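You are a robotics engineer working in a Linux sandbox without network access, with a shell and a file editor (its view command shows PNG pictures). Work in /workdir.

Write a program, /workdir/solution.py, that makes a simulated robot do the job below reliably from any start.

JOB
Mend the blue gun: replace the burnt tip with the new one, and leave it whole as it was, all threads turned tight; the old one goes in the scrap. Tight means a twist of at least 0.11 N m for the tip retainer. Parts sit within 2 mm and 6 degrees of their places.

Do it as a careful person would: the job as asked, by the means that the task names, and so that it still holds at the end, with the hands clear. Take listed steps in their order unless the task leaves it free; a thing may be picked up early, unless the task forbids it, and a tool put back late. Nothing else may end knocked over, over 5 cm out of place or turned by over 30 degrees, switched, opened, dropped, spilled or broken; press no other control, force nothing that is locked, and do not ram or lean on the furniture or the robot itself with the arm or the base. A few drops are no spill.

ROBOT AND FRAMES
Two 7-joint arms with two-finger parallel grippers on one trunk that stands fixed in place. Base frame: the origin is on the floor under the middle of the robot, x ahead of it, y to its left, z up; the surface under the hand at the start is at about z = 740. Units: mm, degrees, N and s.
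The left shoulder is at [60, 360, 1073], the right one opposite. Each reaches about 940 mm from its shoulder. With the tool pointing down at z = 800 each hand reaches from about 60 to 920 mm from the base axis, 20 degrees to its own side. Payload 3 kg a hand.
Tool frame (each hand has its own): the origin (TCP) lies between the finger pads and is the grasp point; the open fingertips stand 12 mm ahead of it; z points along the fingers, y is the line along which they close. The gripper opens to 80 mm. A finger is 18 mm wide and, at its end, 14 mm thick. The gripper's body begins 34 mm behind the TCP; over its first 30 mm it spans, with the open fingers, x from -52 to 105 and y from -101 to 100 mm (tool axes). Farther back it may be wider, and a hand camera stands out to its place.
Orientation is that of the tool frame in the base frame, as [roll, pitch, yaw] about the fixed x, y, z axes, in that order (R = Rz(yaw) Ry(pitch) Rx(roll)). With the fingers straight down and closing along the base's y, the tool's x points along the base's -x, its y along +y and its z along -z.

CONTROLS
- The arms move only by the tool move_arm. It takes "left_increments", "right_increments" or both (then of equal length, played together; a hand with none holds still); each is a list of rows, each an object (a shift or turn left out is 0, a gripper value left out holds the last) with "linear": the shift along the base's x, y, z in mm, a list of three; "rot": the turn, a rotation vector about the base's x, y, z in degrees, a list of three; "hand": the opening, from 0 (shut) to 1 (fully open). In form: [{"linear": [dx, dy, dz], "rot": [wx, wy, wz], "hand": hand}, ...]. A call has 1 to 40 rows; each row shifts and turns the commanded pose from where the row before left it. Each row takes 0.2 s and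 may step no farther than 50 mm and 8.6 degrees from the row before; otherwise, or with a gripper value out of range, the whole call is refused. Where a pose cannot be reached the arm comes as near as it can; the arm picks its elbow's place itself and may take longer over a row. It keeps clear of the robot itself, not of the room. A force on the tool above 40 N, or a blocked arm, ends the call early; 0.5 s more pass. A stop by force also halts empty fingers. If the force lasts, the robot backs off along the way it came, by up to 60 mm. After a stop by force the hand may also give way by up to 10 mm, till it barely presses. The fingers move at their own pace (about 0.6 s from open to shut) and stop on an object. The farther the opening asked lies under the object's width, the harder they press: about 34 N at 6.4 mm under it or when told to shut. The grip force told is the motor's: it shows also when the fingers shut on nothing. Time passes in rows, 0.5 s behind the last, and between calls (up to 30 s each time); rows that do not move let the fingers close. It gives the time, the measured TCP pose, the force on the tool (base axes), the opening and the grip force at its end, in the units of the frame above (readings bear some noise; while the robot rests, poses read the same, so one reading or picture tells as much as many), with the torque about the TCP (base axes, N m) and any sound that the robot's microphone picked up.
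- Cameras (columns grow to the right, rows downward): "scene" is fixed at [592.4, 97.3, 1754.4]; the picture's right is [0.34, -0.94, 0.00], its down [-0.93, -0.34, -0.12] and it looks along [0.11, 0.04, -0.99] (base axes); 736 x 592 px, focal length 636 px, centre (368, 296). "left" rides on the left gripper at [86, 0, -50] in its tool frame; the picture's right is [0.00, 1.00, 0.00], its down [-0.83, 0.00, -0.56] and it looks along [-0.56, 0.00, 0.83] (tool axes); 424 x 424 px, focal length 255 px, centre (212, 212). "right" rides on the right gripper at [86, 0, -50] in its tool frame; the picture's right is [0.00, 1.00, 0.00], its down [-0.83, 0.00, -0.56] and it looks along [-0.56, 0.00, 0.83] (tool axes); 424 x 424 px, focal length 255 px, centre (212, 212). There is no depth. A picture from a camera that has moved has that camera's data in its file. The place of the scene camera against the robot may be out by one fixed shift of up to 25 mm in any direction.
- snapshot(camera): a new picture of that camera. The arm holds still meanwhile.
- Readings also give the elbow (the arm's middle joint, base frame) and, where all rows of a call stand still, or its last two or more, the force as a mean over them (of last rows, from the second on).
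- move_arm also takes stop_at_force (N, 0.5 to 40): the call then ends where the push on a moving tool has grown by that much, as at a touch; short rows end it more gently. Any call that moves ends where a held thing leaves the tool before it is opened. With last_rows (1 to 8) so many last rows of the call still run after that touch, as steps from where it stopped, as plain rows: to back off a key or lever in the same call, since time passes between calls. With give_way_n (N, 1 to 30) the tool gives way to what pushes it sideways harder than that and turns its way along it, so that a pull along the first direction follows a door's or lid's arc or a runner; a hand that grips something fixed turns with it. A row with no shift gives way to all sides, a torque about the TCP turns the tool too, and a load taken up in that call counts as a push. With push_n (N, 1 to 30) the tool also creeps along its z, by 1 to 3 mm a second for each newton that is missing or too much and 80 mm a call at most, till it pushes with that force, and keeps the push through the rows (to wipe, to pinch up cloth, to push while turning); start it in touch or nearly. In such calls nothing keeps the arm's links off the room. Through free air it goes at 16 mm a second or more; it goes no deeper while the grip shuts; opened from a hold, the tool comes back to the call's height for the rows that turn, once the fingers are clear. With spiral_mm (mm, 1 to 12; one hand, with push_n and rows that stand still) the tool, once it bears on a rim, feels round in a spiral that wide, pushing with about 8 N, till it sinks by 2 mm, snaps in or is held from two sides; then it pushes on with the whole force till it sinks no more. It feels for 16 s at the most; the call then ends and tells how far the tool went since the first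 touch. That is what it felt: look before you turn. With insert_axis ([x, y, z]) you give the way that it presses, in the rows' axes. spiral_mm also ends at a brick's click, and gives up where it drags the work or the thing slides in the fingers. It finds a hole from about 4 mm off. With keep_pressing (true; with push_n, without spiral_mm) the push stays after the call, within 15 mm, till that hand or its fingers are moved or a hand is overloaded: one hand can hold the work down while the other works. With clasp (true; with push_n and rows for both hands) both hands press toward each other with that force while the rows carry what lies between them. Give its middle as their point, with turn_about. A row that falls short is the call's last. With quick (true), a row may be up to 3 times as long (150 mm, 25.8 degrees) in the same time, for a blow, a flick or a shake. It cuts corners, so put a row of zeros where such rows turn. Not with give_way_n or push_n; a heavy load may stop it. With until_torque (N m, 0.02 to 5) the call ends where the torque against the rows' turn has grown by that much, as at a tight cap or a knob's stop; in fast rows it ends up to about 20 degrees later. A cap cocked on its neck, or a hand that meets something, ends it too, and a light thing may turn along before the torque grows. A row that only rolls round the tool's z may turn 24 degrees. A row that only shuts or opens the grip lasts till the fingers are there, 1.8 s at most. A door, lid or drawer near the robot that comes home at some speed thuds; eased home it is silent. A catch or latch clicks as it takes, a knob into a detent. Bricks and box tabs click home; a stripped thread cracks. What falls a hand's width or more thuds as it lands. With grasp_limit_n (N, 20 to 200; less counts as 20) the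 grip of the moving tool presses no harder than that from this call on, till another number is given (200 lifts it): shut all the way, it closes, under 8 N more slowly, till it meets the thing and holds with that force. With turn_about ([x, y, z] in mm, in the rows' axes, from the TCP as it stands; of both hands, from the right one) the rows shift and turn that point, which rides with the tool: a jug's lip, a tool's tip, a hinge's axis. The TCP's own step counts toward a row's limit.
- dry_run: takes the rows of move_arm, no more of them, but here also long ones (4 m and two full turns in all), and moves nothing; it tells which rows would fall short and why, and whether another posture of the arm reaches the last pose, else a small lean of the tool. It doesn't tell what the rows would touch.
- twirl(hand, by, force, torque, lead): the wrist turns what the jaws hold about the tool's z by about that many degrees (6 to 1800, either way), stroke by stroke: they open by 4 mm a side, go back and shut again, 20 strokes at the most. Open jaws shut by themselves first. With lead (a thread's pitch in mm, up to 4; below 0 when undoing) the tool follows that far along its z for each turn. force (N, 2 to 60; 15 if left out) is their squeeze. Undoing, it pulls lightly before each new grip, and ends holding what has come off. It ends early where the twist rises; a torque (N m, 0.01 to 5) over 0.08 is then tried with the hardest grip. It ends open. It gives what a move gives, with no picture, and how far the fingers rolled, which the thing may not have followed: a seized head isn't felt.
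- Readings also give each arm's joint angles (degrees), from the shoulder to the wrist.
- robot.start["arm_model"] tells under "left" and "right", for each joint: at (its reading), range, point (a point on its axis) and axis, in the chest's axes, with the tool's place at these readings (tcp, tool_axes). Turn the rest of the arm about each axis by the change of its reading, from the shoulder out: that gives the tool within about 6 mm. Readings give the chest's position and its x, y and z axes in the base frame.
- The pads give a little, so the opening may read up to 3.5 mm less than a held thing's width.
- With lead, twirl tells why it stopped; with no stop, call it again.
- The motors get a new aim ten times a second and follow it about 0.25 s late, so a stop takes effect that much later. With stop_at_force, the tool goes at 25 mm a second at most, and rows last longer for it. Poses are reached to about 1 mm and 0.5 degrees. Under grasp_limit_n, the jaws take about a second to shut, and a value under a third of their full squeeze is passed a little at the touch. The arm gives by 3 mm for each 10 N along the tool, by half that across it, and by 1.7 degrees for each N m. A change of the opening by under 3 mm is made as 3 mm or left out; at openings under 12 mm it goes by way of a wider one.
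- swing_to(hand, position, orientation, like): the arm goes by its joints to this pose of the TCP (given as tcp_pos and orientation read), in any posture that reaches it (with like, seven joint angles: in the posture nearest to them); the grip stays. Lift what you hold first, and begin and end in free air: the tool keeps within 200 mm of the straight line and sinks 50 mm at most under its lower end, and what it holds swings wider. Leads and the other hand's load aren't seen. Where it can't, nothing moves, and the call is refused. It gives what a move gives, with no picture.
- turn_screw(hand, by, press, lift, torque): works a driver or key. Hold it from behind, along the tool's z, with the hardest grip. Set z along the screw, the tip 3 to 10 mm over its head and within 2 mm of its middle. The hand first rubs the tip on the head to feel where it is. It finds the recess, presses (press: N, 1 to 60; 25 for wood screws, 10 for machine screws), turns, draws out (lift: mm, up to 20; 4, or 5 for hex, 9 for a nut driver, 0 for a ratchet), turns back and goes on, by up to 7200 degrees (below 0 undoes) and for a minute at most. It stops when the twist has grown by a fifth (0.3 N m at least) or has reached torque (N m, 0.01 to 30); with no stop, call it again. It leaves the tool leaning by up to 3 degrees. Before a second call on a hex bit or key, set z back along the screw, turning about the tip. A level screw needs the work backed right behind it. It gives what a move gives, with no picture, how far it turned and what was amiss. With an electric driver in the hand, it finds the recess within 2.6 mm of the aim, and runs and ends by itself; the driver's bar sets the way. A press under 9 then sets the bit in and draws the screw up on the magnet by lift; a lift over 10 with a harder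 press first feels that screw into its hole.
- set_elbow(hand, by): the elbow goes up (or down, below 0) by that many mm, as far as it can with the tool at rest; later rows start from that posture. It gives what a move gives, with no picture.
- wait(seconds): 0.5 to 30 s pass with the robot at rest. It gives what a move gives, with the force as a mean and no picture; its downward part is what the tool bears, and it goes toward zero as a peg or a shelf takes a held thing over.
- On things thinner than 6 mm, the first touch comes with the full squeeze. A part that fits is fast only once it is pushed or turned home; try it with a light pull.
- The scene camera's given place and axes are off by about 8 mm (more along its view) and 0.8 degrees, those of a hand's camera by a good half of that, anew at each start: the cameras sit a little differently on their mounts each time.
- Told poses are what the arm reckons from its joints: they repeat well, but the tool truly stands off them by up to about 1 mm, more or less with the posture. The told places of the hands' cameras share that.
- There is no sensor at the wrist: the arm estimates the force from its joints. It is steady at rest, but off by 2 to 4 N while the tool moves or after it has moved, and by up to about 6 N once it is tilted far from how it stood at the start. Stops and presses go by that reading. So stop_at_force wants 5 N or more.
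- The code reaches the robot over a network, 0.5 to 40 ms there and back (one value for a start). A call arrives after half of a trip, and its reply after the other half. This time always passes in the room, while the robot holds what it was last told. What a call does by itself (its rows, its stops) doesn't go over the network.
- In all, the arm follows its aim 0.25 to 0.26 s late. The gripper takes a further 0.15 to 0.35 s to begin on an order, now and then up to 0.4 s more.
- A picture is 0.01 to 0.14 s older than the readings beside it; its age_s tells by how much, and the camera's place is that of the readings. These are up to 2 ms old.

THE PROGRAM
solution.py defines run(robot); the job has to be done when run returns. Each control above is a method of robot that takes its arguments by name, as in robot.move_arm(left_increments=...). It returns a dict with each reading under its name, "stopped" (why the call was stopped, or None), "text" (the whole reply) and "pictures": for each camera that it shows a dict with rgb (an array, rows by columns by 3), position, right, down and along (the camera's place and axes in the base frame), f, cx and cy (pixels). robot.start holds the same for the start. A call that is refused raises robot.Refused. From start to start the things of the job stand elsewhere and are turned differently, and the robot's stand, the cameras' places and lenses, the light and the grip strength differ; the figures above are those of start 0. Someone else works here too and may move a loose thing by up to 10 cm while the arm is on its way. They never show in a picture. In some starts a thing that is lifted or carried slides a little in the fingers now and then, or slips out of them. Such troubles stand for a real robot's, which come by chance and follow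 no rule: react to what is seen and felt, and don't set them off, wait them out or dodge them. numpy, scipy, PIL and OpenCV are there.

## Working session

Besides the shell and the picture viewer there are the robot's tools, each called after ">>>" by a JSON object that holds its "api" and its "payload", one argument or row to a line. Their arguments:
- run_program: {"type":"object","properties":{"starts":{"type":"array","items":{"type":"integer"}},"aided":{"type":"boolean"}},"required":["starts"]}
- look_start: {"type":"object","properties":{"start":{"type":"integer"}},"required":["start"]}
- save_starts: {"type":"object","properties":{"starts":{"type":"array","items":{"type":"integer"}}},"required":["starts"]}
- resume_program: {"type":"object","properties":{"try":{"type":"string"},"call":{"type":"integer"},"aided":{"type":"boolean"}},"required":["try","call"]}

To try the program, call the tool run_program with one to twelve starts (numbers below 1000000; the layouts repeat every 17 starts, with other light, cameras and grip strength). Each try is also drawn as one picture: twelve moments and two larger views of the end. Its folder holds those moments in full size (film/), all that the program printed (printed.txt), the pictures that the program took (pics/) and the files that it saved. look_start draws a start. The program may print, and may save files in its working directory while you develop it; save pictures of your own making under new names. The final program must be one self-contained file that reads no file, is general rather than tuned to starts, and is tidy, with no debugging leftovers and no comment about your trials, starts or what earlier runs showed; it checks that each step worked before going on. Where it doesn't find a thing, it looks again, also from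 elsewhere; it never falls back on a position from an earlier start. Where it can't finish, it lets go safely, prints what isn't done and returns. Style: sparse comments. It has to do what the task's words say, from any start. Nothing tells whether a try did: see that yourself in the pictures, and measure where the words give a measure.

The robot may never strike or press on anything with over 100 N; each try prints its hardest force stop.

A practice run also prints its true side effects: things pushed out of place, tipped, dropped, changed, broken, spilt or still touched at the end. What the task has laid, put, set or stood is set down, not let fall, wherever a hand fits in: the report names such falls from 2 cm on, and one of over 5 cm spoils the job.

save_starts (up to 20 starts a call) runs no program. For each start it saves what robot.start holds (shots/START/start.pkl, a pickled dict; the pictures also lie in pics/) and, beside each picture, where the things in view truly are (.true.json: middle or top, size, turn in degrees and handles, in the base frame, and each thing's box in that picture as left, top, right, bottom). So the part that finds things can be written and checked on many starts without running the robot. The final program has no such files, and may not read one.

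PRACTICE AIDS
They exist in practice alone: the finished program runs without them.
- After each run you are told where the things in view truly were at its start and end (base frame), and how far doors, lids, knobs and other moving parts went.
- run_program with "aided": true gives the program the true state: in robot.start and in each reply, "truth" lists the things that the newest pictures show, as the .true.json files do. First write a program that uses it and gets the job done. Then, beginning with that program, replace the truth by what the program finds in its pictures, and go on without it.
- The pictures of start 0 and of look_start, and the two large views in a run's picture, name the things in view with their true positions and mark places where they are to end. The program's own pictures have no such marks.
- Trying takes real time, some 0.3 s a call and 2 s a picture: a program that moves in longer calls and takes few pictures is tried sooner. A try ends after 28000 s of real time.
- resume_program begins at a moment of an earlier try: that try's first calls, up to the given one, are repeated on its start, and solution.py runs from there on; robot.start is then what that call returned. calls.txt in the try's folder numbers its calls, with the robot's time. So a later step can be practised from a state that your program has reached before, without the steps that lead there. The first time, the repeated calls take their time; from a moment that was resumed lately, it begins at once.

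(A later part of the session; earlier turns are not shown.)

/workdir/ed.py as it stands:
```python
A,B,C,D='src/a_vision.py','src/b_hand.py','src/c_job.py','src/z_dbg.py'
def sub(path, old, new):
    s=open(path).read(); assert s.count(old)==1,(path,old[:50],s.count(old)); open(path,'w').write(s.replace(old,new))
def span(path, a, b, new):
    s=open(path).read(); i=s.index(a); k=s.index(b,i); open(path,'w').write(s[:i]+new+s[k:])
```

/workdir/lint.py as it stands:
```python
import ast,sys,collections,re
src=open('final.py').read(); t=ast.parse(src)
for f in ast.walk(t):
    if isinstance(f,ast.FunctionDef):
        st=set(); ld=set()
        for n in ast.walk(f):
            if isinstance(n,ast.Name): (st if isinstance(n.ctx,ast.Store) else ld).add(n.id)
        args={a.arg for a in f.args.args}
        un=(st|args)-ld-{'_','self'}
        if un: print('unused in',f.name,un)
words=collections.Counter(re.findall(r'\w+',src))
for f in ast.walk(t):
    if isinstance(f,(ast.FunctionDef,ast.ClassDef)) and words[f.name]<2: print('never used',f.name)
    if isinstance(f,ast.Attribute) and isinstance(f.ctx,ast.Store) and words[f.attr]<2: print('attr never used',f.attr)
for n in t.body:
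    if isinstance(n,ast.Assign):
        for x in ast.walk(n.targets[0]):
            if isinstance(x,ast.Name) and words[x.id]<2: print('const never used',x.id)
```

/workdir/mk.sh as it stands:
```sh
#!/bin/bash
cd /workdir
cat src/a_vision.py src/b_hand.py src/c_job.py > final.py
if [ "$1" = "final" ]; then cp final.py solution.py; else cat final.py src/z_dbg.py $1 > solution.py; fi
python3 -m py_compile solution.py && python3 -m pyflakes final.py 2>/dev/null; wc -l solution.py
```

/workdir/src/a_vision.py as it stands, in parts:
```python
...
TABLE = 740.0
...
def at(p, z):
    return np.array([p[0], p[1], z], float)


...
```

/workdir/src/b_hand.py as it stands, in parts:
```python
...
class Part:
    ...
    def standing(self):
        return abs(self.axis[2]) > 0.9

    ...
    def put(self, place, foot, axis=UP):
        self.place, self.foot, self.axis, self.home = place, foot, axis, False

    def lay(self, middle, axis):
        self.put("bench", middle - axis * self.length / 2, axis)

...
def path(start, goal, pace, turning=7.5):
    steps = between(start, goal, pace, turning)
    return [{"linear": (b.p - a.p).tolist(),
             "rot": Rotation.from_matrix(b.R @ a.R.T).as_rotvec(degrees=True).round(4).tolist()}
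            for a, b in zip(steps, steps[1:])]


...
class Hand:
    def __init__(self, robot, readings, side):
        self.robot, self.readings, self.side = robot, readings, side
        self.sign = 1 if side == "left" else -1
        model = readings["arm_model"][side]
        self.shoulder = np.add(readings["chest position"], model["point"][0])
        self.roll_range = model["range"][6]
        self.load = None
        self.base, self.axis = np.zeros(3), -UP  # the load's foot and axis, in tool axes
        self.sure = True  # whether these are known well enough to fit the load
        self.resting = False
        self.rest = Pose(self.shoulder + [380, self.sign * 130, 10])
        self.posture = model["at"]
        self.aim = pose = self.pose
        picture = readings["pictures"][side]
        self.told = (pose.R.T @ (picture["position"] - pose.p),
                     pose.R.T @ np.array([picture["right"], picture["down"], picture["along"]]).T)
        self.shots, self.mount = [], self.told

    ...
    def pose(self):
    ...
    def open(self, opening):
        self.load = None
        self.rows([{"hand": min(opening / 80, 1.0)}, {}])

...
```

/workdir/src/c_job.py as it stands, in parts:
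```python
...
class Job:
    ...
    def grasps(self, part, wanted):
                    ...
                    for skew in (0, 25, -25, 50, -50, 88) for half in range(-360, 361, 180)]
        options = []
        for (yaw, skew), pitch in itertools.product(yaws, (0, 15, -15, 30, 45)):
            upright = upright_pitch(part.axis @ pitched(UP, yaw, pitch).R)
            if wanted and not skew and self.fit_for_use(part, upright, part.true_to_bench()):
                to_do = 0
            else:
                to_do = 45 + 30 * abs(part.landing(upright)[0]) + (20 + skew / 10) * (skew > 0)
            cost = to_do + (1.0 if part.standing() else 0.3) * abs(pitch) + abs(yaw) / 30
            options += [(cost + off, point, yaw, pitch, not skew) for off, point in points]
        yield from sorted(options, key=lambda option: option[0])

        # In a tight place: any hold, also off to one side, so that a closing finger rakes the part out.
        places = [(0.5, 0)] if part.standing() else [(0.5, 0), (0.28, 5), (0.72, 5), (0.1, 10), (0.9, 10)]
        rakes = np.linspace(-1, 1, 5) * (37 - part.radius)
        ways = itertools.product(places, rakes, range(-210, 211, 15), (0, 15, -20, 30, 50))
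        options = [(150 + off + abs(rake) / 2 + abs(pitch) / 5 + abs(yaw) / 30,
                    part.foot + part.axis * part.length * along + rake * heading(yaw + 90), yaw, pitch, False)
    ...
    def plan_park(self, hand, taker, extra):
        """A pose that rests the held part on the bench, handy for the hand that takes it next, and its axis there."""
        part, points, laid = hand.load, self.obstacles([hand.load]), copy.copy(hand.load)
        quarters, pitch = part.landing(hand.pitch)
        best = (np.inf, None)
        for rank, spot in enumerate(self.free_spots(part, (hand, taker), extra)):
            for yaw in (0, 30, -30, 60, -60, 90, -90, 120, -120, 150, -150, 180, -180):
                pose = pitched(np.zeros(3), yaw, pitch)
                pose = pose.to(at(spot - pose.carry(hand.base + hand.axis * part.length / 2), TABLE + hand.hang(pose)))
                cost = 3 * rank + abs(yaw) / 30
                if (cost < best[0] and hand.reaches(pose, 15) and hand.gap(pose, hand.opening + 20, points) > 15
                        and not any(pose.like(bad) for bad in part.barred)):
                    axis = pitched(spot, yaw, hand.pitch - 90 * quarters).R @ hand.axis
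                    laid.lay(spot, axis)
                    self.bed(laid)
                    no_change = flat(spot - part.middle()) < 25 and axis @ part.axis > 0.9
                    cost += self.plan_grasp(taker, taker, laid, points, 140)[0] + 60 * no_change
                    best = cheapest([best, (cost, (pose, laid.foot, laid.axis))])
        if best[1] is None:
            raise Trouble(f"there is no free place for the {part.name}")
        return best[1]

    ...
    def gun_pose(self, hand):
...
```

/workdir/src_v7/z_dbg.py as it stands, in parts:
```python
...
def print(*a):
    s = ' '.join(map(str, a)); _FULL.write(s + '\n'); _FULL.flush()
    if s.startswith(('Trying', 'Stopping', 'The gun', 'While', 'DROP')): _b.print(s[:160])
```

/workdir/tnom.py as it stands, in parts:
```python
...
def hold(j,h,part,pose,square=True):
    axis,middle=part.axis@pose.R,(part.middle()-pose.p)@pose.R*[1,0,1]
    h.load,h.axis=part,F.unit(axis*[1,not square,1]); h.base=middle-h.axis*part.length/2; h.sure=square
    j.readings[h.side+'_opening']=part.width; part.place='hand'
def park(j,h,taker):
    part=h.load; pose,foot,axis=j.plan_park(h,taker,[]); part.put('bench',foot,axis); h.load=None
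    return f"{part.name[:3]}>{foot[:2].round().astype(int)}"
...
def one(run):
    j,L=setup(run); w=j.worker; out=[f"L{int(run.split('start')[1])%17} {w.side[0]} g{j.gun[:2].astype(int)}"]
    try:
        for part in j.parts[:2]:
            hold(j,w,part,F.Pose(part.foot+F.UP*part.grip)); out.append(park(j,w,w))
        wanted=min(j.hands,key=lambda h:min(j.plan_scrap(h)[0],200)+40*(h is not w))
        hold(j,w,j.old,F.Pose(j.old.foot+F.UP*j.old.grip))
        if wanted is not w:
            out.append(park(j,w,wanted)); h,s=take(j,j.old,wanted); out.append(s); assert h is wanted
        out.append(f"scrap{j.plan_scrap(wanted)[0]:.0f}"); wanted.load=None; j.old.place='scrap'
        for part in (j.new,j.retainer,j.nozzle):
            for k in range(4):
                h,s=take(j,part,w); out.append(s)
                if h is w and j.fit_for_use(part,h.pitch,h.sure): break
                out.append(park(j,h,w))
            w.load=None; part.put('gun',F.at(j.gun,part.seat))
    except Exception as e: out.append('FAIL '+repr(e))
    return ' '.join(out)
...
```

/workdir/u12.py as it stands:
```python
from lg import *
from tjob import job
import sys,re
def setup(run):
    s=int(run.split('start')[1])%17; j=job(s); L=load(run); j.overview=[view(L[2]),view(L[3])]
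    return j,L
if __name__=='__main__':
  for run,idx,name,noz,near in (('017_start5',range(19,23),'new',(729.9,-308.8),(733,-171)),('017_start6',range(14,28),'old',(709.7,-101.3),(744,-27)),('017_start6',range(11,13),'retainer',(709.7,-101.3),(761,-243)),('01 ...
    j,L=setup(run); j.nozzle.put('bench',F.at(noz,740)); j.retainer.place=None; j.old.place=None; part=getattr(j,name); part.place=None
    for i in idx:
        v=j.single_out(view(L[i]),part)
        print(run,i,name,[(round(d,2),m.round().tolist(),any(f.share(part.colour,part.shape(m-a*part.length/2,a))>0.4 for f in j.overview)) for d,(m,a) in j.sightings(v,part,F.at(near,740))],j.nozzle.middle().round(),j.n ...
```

View /workdir/m.png

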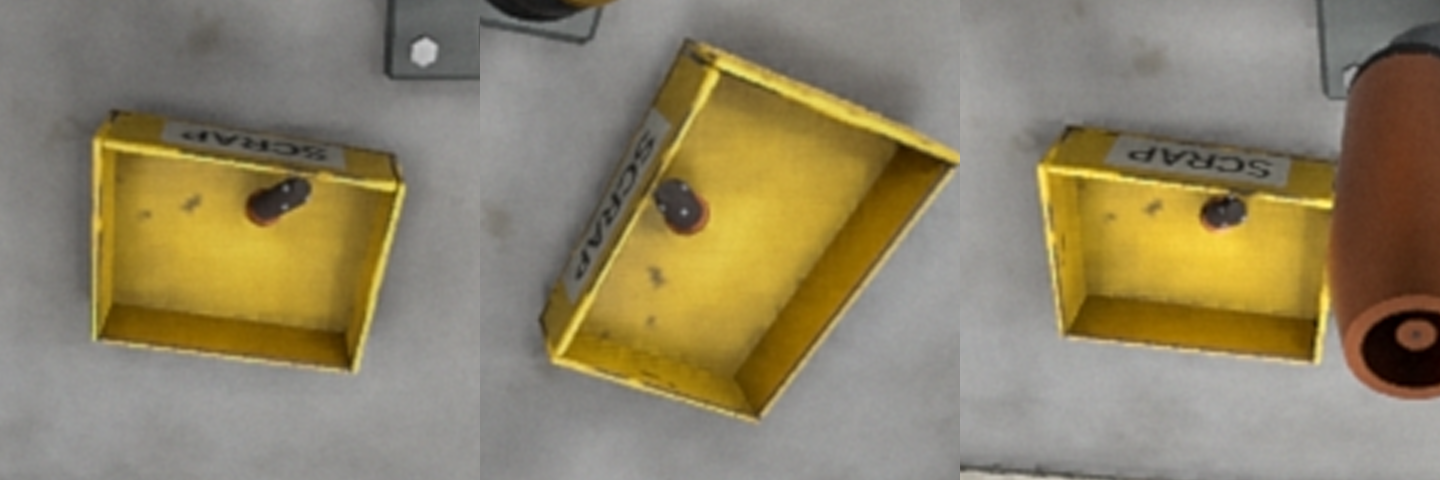

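```bash
cd /workdir && cat > e12.py <<'EOF'
from ed import *
sub(C,'''            cost = to_do + (1.0 if part.standing() else 0.3) * abs(pitch) + abs(yaw) / 30
''','''            turning = abs(yaw - part.spin) / 10 if part is self.nozzle and part.standing() else abs(yaw) / 30
            cost = to_do + (1.0 if part.standing() else 0.3) * abs(pitch) + turning
''')
sub(B,'''            self.load = None
            part.put(None, at(now.p, TABLE))
''','''            self.load, part.spin = None, 0.0
            part.put(None, at(now.p, TABLE))
''')
sub(C,'''                    laid.lay(spot, axis)
''','''                    laid.lay(spot, axis)
''')
EOF
python3 e12.py && ./mk.sh && python3 - <<'EOF'
import re
s=open('tnom.py').read()
s=s.replace("part.place='hand'\n","part.place='hand'; part.spin-=pose.yaw\n").replace("part.put('bench',foot,axis); h.load=None","part.put('bench',foot,axis); h.load=None; part.spin+=pose.yaw")
s=s.replace("            w.load=None; part.put('gun'","            if part is j.nozzle: out.append(f'spin{part.spin:.0f} pitch{w.pitch:.0f} off{j.gun_pose(w).yaw+part.spin:.0f}')\n            w.load=None; part.put('gun'")
s=s.replace("RUNS=[","RUNS=['024_start301','024_start309','024_start310','024_start303']+[")
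open('tnom.py','w').write(s)
EOF
timeout 560 python3 tnom.py
```

```text
1595 solution.py
L12 r g[ 730 -110] noz>[ 730 -206] ret>[638 -86] scrap15 r0 r0 r5 spin0 pitch0 off0
L3 r g[730 -10] noz>[ 734 -122] ret>[634 -10] scrap6 r0 r0 r5 spin0 pitch0 off0
L4 l g[730  90] noz>[638 146] ret>[658 -46] scrap13 l2 l0 l5 spin0 pitch0 off0
L14 r g[730 -60] noz>[ 734 -240] ret>[646   4] scrap3 r0 r0 r5 spin0 pitch0 off0
L13 l g[730  90] noz>[670  22] ret>[634 178] scrap14 r45 new>[ 598 -110] l0 l0 l5 spin0 pitch0 off0
L14 r g[730 -60] noz>[ 734 -240] ret>[646   4] scrap3 r0 r0 r5 spin0 pitch0 off0
L15 r g[730  40] noz>[702 -52] ret>[ 730 -200] scrap32 r0 r0 r5 spin0 pitch0 off0
L16 l g[730  90] noz>[642 110] ret>[654 298] scrap14 l15 l0 l5 spin0 pitch0 off0
L0 l g[730  90] noz>[650 298] ret>[654  38] bur>[618 -34] r0 scrap21 l0 l0 l5 spin0 pitch0 off0
L1 l g[730  90] noz>[642  50] ret>[638 202] bur>[574 -86] r0 scrap21 l0 l0 l5 spin0 pitch0 off0
L2 r g[780 -60] noz>[ 764 -252] ret>[688 -32] scrap12 r0 r0 r5 spin0 pitch0 off0
L3 r g[730 -10] noz>[738 -94] ret>[ 722 -242] scrap5 r0 r0 r5 spin0 pitch0 off0
L4 l g[730  90] noz>[638 142] ret>[658 -46] scrap13 l2 l0 l5 spin0 pitch0 off0
L5 r g[ 730 -210] noz>[ 746 -298] ret>[ 638 -182] scrap6 r23 r0 r5 spin0 pitch0 off0
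L6 r g[730 -10] noz>[ 722 -106] ret>[ 722 -258] scrap9 r0 r0 r5 spin0 pitch0 off0
L7 l g[730  90] noz>[638 142] ret>[654 294] bur>[742 -10] r2 scrap9 l0 l0 l5 spin0 pitch0 off0
L8 l g[730  90] noz>[646  58] ret>[638 210] scrap16 l16 l0 l5 spin0 pitch0 off0
L9 r g[730 -10] noz>[ 770 -134] ret>[618  34] scrap14 r0 r0 r5 spin0 pitch0 off0
L10 l g[730  90] noz>[642  98] ret>[658 318] scrap16 r45 new>[754  -2] l1 l0 l5 spin0 pitch0 off0
L11 l g[730 -10] noz>[634  66] ret>[658 226] scrap24 l0 l0 l5 spin0 pitch0 off0
L12 r g[ 730 -110] noz>[ 734 -194] ret>[642 -74] scrap15 r0 r0 r5 spin0 pitch0 off0
```

```bash
cd /workdir && cat > w10.py <<'EOF'
import glob,cv2,numpy as np,sys,os
run=sys.argv[1]; a,b=int(sys.argv[2]),int(sys.argv[3])
fs=sorted(glob.glob(f'runs/{run}/pics/*.png'),key=lambda f:int(os.path.basename(f).split('_')[0]))
print(len(fs)); sel=fs[a:b]
ims=[cv2.putText(cv2.resize(cv2.imread(f),(380,380)),f.split('/')[-1][:-4],(5,20),0,0.6,(0,0,255),2) for f in sel]
ims+=[ims[0]*0]*(-len(ims)%4)
cv2.imwrite('m.png',np.vstack([np.hstack(ims[i:i+4]) for i in range(0,len(ims),4)]))
EOF
python3 w10.py 022_start309 15 27
```

```text
37
```

View /workdir/m.png

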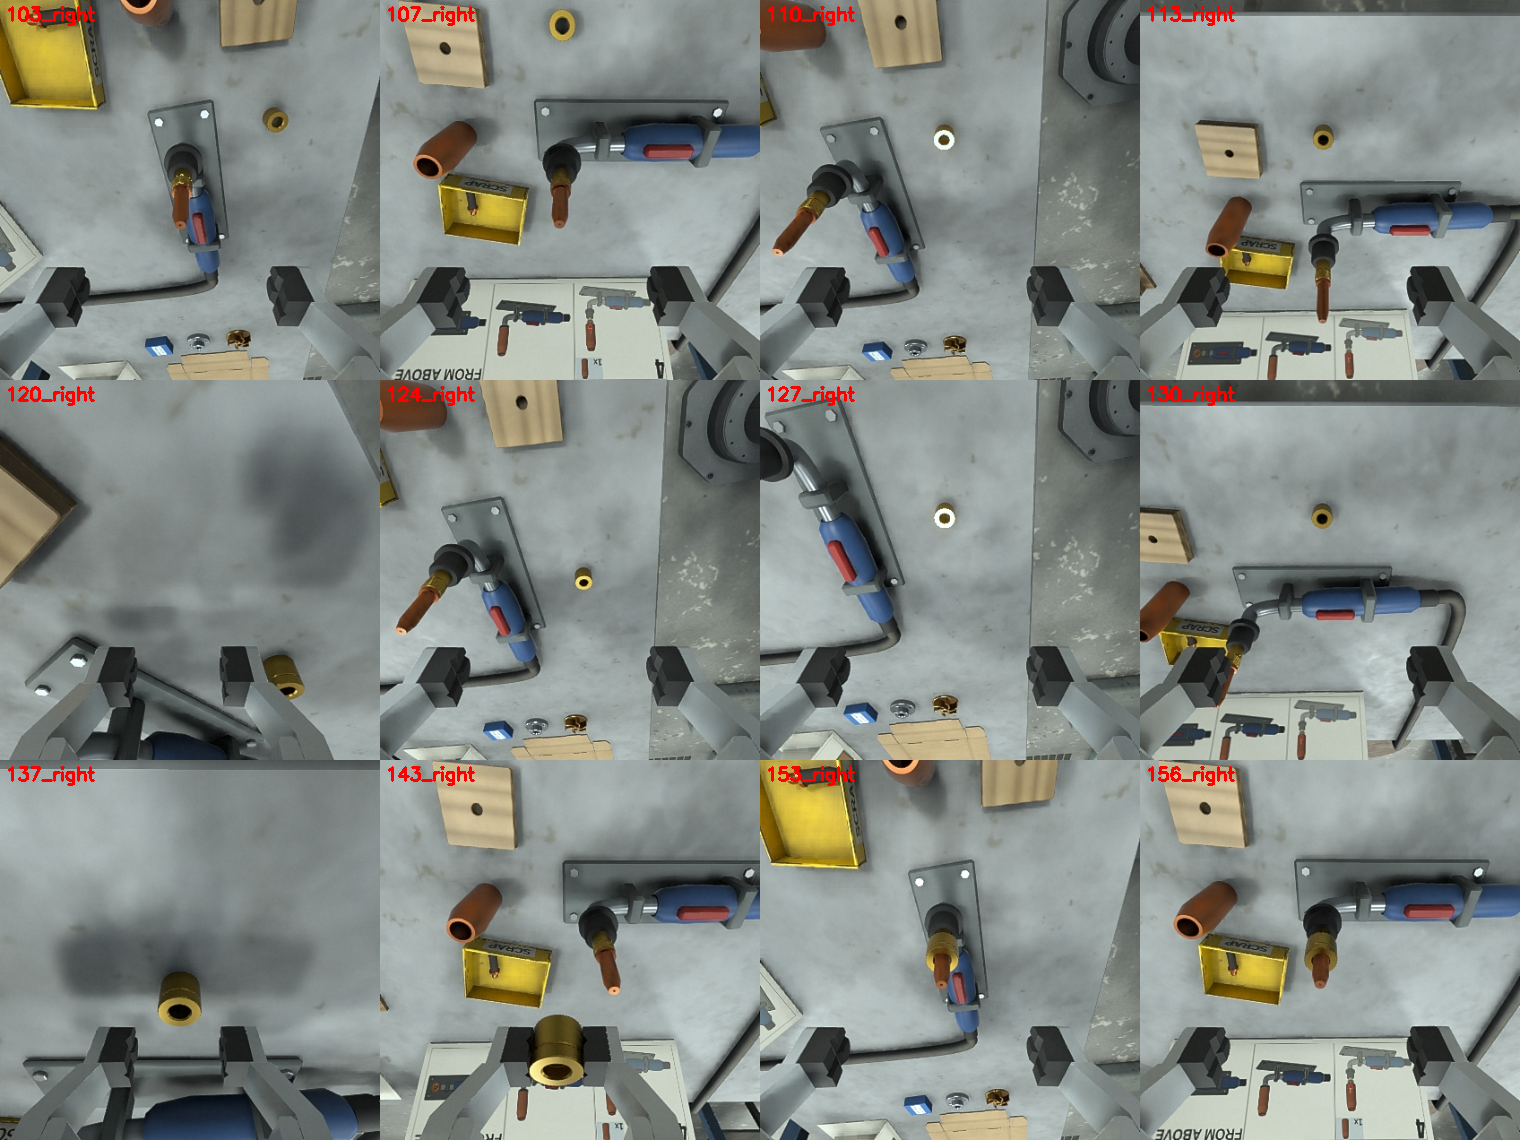

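```bash
cd /workdir && ./mk.sh final && python3 lint.py && awk 'length > 120' solution.py && cp -r src src_v8 && cp solution.py solution_v8.py && md5sum solution.py
```

```text
1514 solution.py
77dea3862cdfb553a58a0d99d5085410  solution.py
```

>>> {"api": "run_program", "payload": {
  "starts": [412,413,414,415,416,417,418,419,420,421,422,423],
  "aided": false
}}

```text
start 412: the program ran to its end; ended at 443 s after 175 calls; force stops 0; side effects: none; picture: runs/025_start412/film.png
truly, at the start (base frame, mm): new tip middle [715.0, 11.0, 761.0], turned -28.0 degrees; gas nozzle middle [730.0, 90.0, 856.0], turned -90.0 degrees; burnt tip middle [730.0, 90.0, 869.0], turned -90.0 degrees; scrap top [823.0, 11.0, 744.0], turned -99.0 degrees; turned boss middle [680.0, -200.0, 751.0], turned -90.0 degrees; foot plate middle [777.0, -255.0, 763.0], turned -90.0 degrees; copper clamp pad middle [680.0, -280.0, 745.0], turned -90.0 degrees; red star knob middle [670.0, -370.0, 753.0], turned -90.0 degrees; plate rest middle [825.0, -255.0, 750.0], turned -90.0 degrees; top plate middle [873.0, -255.0, 763.0], turned -90.0 degrees; tip holder middle [603.0, 42.0, 747.0], turned -114.0 degrees
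truly, at the end (base frame, mm): new tip middle [730.0, 89.0, 869.0], turned -73.0 degrees; gas nozzle middle [730.0, 90.0, 856.0], turned -90.0 degrees; burnt tip middle [850.0, 33.0, 750.0], turned 21.0 degrees; scrap top [823.0, 11.0, 744.0], turned -99.0 degrees; red star knob middle [670.0, -370.0, 753.0], turned -90.0 degrees
The gun is mended.

start 413: the program ran to its end; ended at 461 s after 175 calls; force stops 0; side effects: none; picture: runs/025_start413/film.png
truly, at the start (base frame, mm): new tip middle [683.0, -113.0, 761.0], turned 113.0 degrees; gas nozzle middle [730.0, -210.0, 856.0], turned -90.0 degrees; scrap top [841.0, -228.0, 744.0], turned -61.0 degrees; tip holder middle [709.0, -393.0, 747.0], turned -74.0 degrees; turned boss middle [680.0, -500.0, 751.0], turned -90.0 degrees
truly, at the end (base frame, mm): new tip middle [730.0, -210.0, 869.0], turned 111.0 degrees; gas nozzle middle [730.0, -210.0, 856.0], turned -90.0 degrees; burnt tip middle [842.0, -228.0, 765.0], turned 70.0 degrees; scrap top [841.0, -228.0, 744.0], turned -61.0 degrees; turned boss middle [680.0, -500.0, 751.0], turned -90.0 degrees; copper clamp pad middle [680.0, -580.0, 745.0], turned -90.0 degrees; red star knob middle [670.0, -670.0, 753.0], turned -90.0 degrees; tip holder middle [709.0, -393.0, 747.0], turned -74.0 degrees
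The gun is mended.

start 414: the program ran to its end; ended at 465 s after 174 calls; force stops 0; side effects: none; picture: runs/025_start414/film.png
truly, at the start (base frame, mm): new tip middle [620.0, 32.0, 761.0], turned -161.0 degrees; gas nozzle middle [730.0, -10.0, 856.0], turned -90.0 degrees; burnt tip middle [730.0, -10.0, 869.0], turned -90.0 degrees; scrap top [869.0, -152.0, 744.0], turned -101.0 degrees; turned boss middle [680.0, -300.0, 751.0], turned -90.0 degrees; tip holder middle [633.0, -158.0, 747.0], turned -75.0 degrees; copper clamp pad middle [680.0, -380.0, 745.0], turned -90.0 degrees; foot plate middle [777.0, -355.0, 763.0], turned -90.0 degrees; red star knob middle [670.0, -470.0, 753.0], turned -90.0 degrees
truly, at the end (base frame, mm): new tip middle [730.0, -10.0, 869.0], turned -162.0 degrees; gas nozzle middle [730.0, -10.0, 856.0], turned -90.0 degrees; burnt tip middle [856.0, -168.0, 750.0], turned 96.0 degrees; scrap top [869.0, -152.0, 744.0], turned -101.0 degrees; red star knob middle [670.0, -470.0, 753.0], turned -90.0 degrees; bronze impeller middle [700.0, 470.0, 749.0], turned -90.0 degrees; copper clamp pad middle [680.0, -380.0, 745.0], turned -90.0 degrees
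The gun is mended.

start 415: the program ran to its end; ended at 531 s after 203 calls; force stops 0; side effects: none; picture: runs/025_start415/film.png
truly, at the start (base frame, mm): new tip middle [664.0, -6.0, 761.0], turned -158.0 degrees; tip retainer middle [730.0, 90.0, 856.0], turned -90.0 degrees; gas nozzle middle [730.0, 90.0, 856.0], turned -90.0 degrees; burnt tip middle [730.0, 90.0, 869.0], turned -90.0 degrees; scrap top [861.0, -109.0, 744.0], turned -104.0 degrees; turned boss middle [680.0, -200.0, 751.0], turned -90.0 degrees; copper clamp pad middle [680.0, -280.0, 745.0], turned -90.0 degrees; red star knob middle [670.0, -370.0, 753.0], turned -90.0 degrees; foot plate middle [777.0, -255.0, 763.0], turned -90.0 degrees; plate rest middle [825.0, -255.0, 750.0], turned -90.0 degrees
truly, at the end (base frame, mm): new tip middle [730.0, 90.0, 869.0], turned -159.0 degrees; tip retainer middle [730.0, 90.0, 856.0], turned -92.0 degrees; gas nozzle middle [730.0, 90.0, 856.0], turned -90.0 degrees; burnt tip middle [841.0, -119.0, 750.0], turned -84.0 degrees; scrap top [861.0, -109.0, 744.0], turned -104.0 degrees; red star knob middle [670.0, -370.0, 753.0], turned -90.0 degrees; bronze impeller middle [700.0, 570.0, 749.0], turned -90.0 degrees
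The gun is mended.

start 416: the program ran to its end; ended at 445 s after 175 calls; force stops 0; side effects: none; picture: runs/025_start416/film.png
truly, at the start (base frame, mm): new tip middle [788.0, -58.0, 761.0], turned -114.0 degrees; gas nozzle middle [730.0, 90.0, 856.0], turned -90.0 degrees; scrap top [885.0, 124.0, 744.0], turned -108.0 degrees; turned boss middle [680.0, -200.0, 751.0], turned -90.0 degrees; copper clamp pad middle [680.0, -280.0, 745.0], turned -90.0 degrees; tip holder middle [708.0, -8.0, 747.0], turned -73.0 degrees; foot plate middle [777.0, -255.0, 763.0], turned -90.0 degrees; red star knob middle [670.0, -370.0, 753.0], turned -90.0 degrees; plate rest middle [825.0, -255.0, 750.0], turned -90.0 degrees; top plate middle [873.0, -255.0, 763.0], turned -90.0 degrees
truly, at the end (base frame, mm): new tip middle [730.0, 90.0, 869.0], turned -174.0 degrees; gas nozzle middle [730.0, 90.0, 856.0], turned -90.0 degrees; burnt tip middle [878.0, 138.0, 750.0], turned -105.0 degrees; scrap top [885.0, 124.0, 744.0], turned -108.0 degrees; red star knob middle [670.0, -370.0, 753.0], turned -90.0 degrees
The gun is mended.

start 417: the program ran to its end; ended at 542 s after 230 calls; force stops 0; side effects: none; picture: runs/025_start417/film.png
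truly, at the start (base frame, mm): new tip middle [652.0, -39.0, 761.0], turned -21.0 degrees; gas nozzle middle [730.0, -10.0, 856.0], turned -90.0 degrees; scrap top [886.0, -142.0, 744.0], turned -105.0 degrees; turned boss middle [680.0, -300.0, 751.0], turned -90.0 degrees; tip holder middle [685.0, -191.0, 747.0], turned -121.0 degrees; copper clamp pad middle [680.0, -380.0, 745.0], turned -90.0 degrees
truly, at the end (base frame, mm): new tip middle [730.0, -10.0, 869.0], turned -89.0 degrees; gas nozzle middle [730.0, -10.0, 856.0], turned -90.0 degrees; burnt tip middle [866.0, -151.0, 750.0], turned -71.0 degrees; scrap top [885.0, -142.0, 744.0], turned -106.0 degrees; red star knob middle [670.0, -470.0, 753.0], turned -90.0 degrees; bronze impeller middle [700.0, 470.0, 749.0], turned -90.0 degrees; copper clamp pad middle [680.0, -380.0, 745.0], turned -90.0 degrees
Trying again: the new tip slipped out of the fingers.
The gun is mended.

start 418: the program ran to its end; ended at 542 s after 222 calls; force stops 0; side effects: none; picture: runs/025_start418/film.png
truly, at the start (base frame, mm): new tip middle [807.0, -149.0, 761.0], turned -44.0 degrees; gas nozzle middle [730.0, 90.0, 856.0], turned -90.0 degrees; burnt tip middle [730.0, 90.0, 869.0], turned -90.0 degrees; scrap top [849.0, 25.0, 744.0], turned -83.0 degrees; turned boss middle [680.0, -200.0, 751.0], turned -90.0 degrees; copper clamp pad middle [680.0, -280.0, 745.0], turned -90.0 degrees; tip holder middle [661.0, -1.0, 747.0], turned -67.0 degrees; red star knob middle [670.0, -370.0, 753.0], turned -90.0 degrees; foot plate middle [777.0, -255.0, 763.0], turned -90.0 degrees
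truly, at the end (base frame, mm): new tip middle [730.0, 90.0, 869.0], turned 57.0 degrees; gas nozzle middle [730.0, 90.0, 856.0], turned -90.0 degrees; burnt tip middle [836.0, 37.0, 750.0], turned -144.0 degrees; scrap top [848.0, 25.0, 744.0], turned -82.0 degrees; red star knob middle [670.0, -370.0, 753.0], turned -90.0 degrees; bronze impeller middle [700.0, 570.0, 749.0], turned -90.0 degrees
Trying again: the new tip slipped out of the fingers.
The gun is mended.

start 419: the program ran to its end; ended at 456 s after 176 calls; force stops 0; side effects: none; picture: runs/025_start419/film.png
truly, at the start (base frame, mm): new tip middle [659.0, -90.0, 761.0], turned -149.0 degrees; tip retainer middle [730.0, -10.0, 856.0], turned -90.0 degrees; gas nozzle middle [730.0, -10.0, 856.0], turned -90.0 degrees; burnt tip middle [730.0, -10.0, 869.0], turned -90.0 degrees; scrap top [858.0, 17.0, 744.0], turned 96.0 degrees; turned boss middle [680.0, -300.0, 751.0], turned -90.0 degrees; foot plate middle [777.0, -355.0, 763.0], turned -90.0 degrees; copper clamp pad middle [680.0, -380.0, 745.0], turned -90.0 degrees; tip holder middle [831.0, -179.0, 747.0], turned -66.0 degrees; bronze impeller middle [700.0, 470.0, 749.0], turned -90.0 degrees
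truly, at the end (base frame, mm): new tip middle [730.0, -11.0, 869.0], turned -150.0 degrees; tip retainer middle [730.0, -10.0, 856.0], turned -92.0 degrees; gas nozzle middle [730.0, -10.0, 856.0], turned -90.0 degrees; burnt tip middle [846.0, 20.0, 750.0], turned 51.0 degrees; scrap top [856.0, 17.0, 744.0], turned 96.0 degrees; red star knob middle [670.0, -470.0, 753.0], turned -90.0 degrees; bronze impeller middle [700.0, 470.0, 749.0], turned -90.0 degrees; copper clamp pad middle [680.0, -380.0, 745.0], turned -90.0 degrees; turned boss middle [680.0, -300.0, 751.0], turned -90.0 degrees
The gun is mended.

start 420: the program ran to its end; ended at 463 s after 176 calls; force stops 0; side effects: none; picture: runs/025_start420/film.png
truly, at the start (base frame, mm): new tip middle [579.0, -163.0, 761.0], turned 41.0 degrees; gas nozzle middle [730.0, -110.0, 856.0], turned -90.0 degrees; burnt tip middle [730.0, -110.0, 869.0], turned -90.0 degrees; scrap top [908.0, -210.0, 744.0], turned -83.0 degrees
truly, at the end (base frame, mm): new tip middle [730.0, -110.0, 869.0], turned 42.0 degrees; gas nozzle middle [730.0, -110.0, 856.0], turned -90.0 degrees; burnt tip middle [895.0, -225.0, 750.0], turned 87.0 degrees; scrap top [907.0, -210.0, 744.0], turned -83.0 degrees; red star knob middle [670.0, -570.0, 753.0], turned -90.0 degrees; copper clamp pad middle [680.0, -480.0, 745.0], turned -90.0 degrees; turned boss middle [680.0, -400.0, 751.0], turned -90.0 degrees
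The gun is mended.

start 421: the program ran to its end; ended at 501 s after 204 calls; force stops 0; side effects: none; picture: runs/025_start421/film.png
truly, at the start (base frame, mm): new tip middle [797.0, -157.0, 761.0], turned -123.0 degrees; tip retainer middle [730.0, 90.0, 856.0], turned -90.0 degrees; gas nozzle middle [730.0, 90.0, 856.0], turned -90.0 degrees; burnt tip middle [730.0, 90.0, 869.0], turned -90.0 degrees; scrap top [837.0, -8.0, 744.0], turned -56.0 degrees; red star knob middle [670.0, -370.0, 753.0], turned -90.0 degrees; copper clamp pad middle [680.0, -280.0, 745.0], turned -90.0 degrees; turned boss middle [680.0, -200.0, 751.0], turned -90.0 degrees; foot plate middle [777.0, -255.0, 763.0], turned -90.0 degrees
truly, at the end (base frame, mm): new tip middle [730.0, 90.0, 869.0], turned -47.0 degrees; tip retainer middle [730.0, 90.0, 856.0], turned -91.0 degrees; gas nozzle middle [730.0, 90.0, 856.0], turned -89.0 degrees; burnt tip middle [814.0, 4.0, 750.0], turned 64.0 degrees; scrap top [837.0, -8.0, 744.0], turned -56.0 degrees; red star knob middle [670.0, -370.0, 753.0], turned -90.0 degrees
The gun is mended.

start 422: the program ran to its end; ended at 531 s after 205 calls; force stops 1, the hardest at 40 N; side effects: none; picture: runs/025_start422/film.png
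truly, at the start (base frame, mm): new tip middle [596.0, -179.0, 761.0], turned 55.0 degrees; gas nozzle middle [730.0, -60.0, 856.0], turned -90.0 degrees; burnt tip middle [730.0, -60.0, 869.0], turned -90.0 degrees; scrap top [836.0, -189.0, 744.0], turned -63.0 degrees; tip holder middle [630.0, -84.0, 747.0], turned -81.0 degrees; turned boss middle [680.0, -350.0, 751.0], turned -90.0 degrees; copper clamp pad middle [680.0, -430.0, 745.0], turned -90.0 degrees
truly, at the end (base frame, mm): new tip middle [730.0, -60.0, 869.0], turned 54.0 degrees; gas nozzle middle [730.0, -60.0, 856.0], turned -90.0 degrees; burnt tip middle [841.0, -187.0, 765.0], turned -92.0 degrees; scrap top [836.0, -189.0, 744.0], turned -63.0 degrees; red star knob middle [670.0, -520.0, 753.0], turned -90.0 degrees; copper clamp pad middle [680.0, -430.0, 745.0], turned -90.0 degrees; bronze impeller middle [700.0, 420.0, 749.0], turned -90.0 degrees; turned boss middle [680.0, -350.0, 751.0], turned -90.0 degrees
Trying again: the retainer does not go on.
The gun is mended.

start 423: the program ran to its end; ended at 482 s after 182 calls; force stops 0; side effects: none; picture: runs/025_start423/film.png
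truly, at the start (base frame, mm): new tip middle [810.0, -205.0, 761.0], turned 141.0 degrees; gas nozzle middle [730.0, 40.0, 856.0], turned -90.0 degrees; burnt tip middle [730.0, 40.0, 869.0], turned -90.0 degrees; scrap top [879.0, -24.0, 744.0], turned -85.0 degrees; turned boss middle [680.0, -250.0, 751.0], turned -90.0 degrees; tip holder middle [625.0, -107.0, 747.0], turned -62.0 degrees; copper clamp pad middle [680.0, -330.0, 745.0], turned -90.0 degrees; red star knob middle [670.0, -420.0, 753.0], turned -90.0 degrees; foot plate middle [777.0, -305.0, 763.0], turned -90.0 degrees; plate rest middle [825.0, -305.0, 750.0], turned -90.0 degrees; bronze impeller middle [700.0, 520.0, 749.0], turned -90.0 degrees
truly, at the end (base frame, mm): new tip middle [730.0, 40.0, 869.0], turned 95.0 degrees; gas nozzle middle [730.0, 40.0, 856.0], turned -90.0 degrees; burnt tip middle [865.0, -15.0, 750.0], turned 69.0 degrees; scrap top [879.0, -24.0, 744.0], turned -85.0 degrees; red star knob middle [670.0, -420.0, 753.0], turned -90.0 degrees; bronze impeller middle [700.0, 520.0, 749.0], turned -90.0 degrees; copper clamp pad middle [680.0, -330.0, 745.0], turned -90.0 degrees
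The gun is mended.
```

```bash
cd /workdir && cat > w11.py <<'EOF'
import glob,cv2,numpy as np,sys,os,json,re
rows=[]
for d in sorted(glob.glob(f'runs/{sys.argv[1]}_start*')):
    fs=sorted(glob.glob(d+'/pics/*.png'),key=lambda f:int(os.path.basename(f).split('_')[0]))
    calls=[l.split() for l in open(d+'/calls.txt')]
    names=[c[3] for c in calls if len(c)>3]
    last=max(i for i,n in enumerate(names) if n=='twirl')
    k=sum(n=='snapshot' for n in names[:last])+3
    tiles=[]
    for f in (fs[k+1],fs[-1]):
        im=cv2.imread(f); tiles.append(cv2.resize(im[130:300,150:275],(200,272),interpolation=cv2.INTER_CUBIC))
    t=np.hstack(tiles); cv2.putText(t,d.split('start')[1],(4,20),0,0.7,(0,0,255),2); rows.append(t)
rows+=[rows[0]*0]*(-len(rows)%4)
cv2.imwrite('m1.png',np.vstack([np.hstack(rows[i:i+4]) for i in range(0,len(rows),4)]))
EOF
python3 w11.py 025 && python3 w10.py 025_start422 17 29
```

```text
39
```

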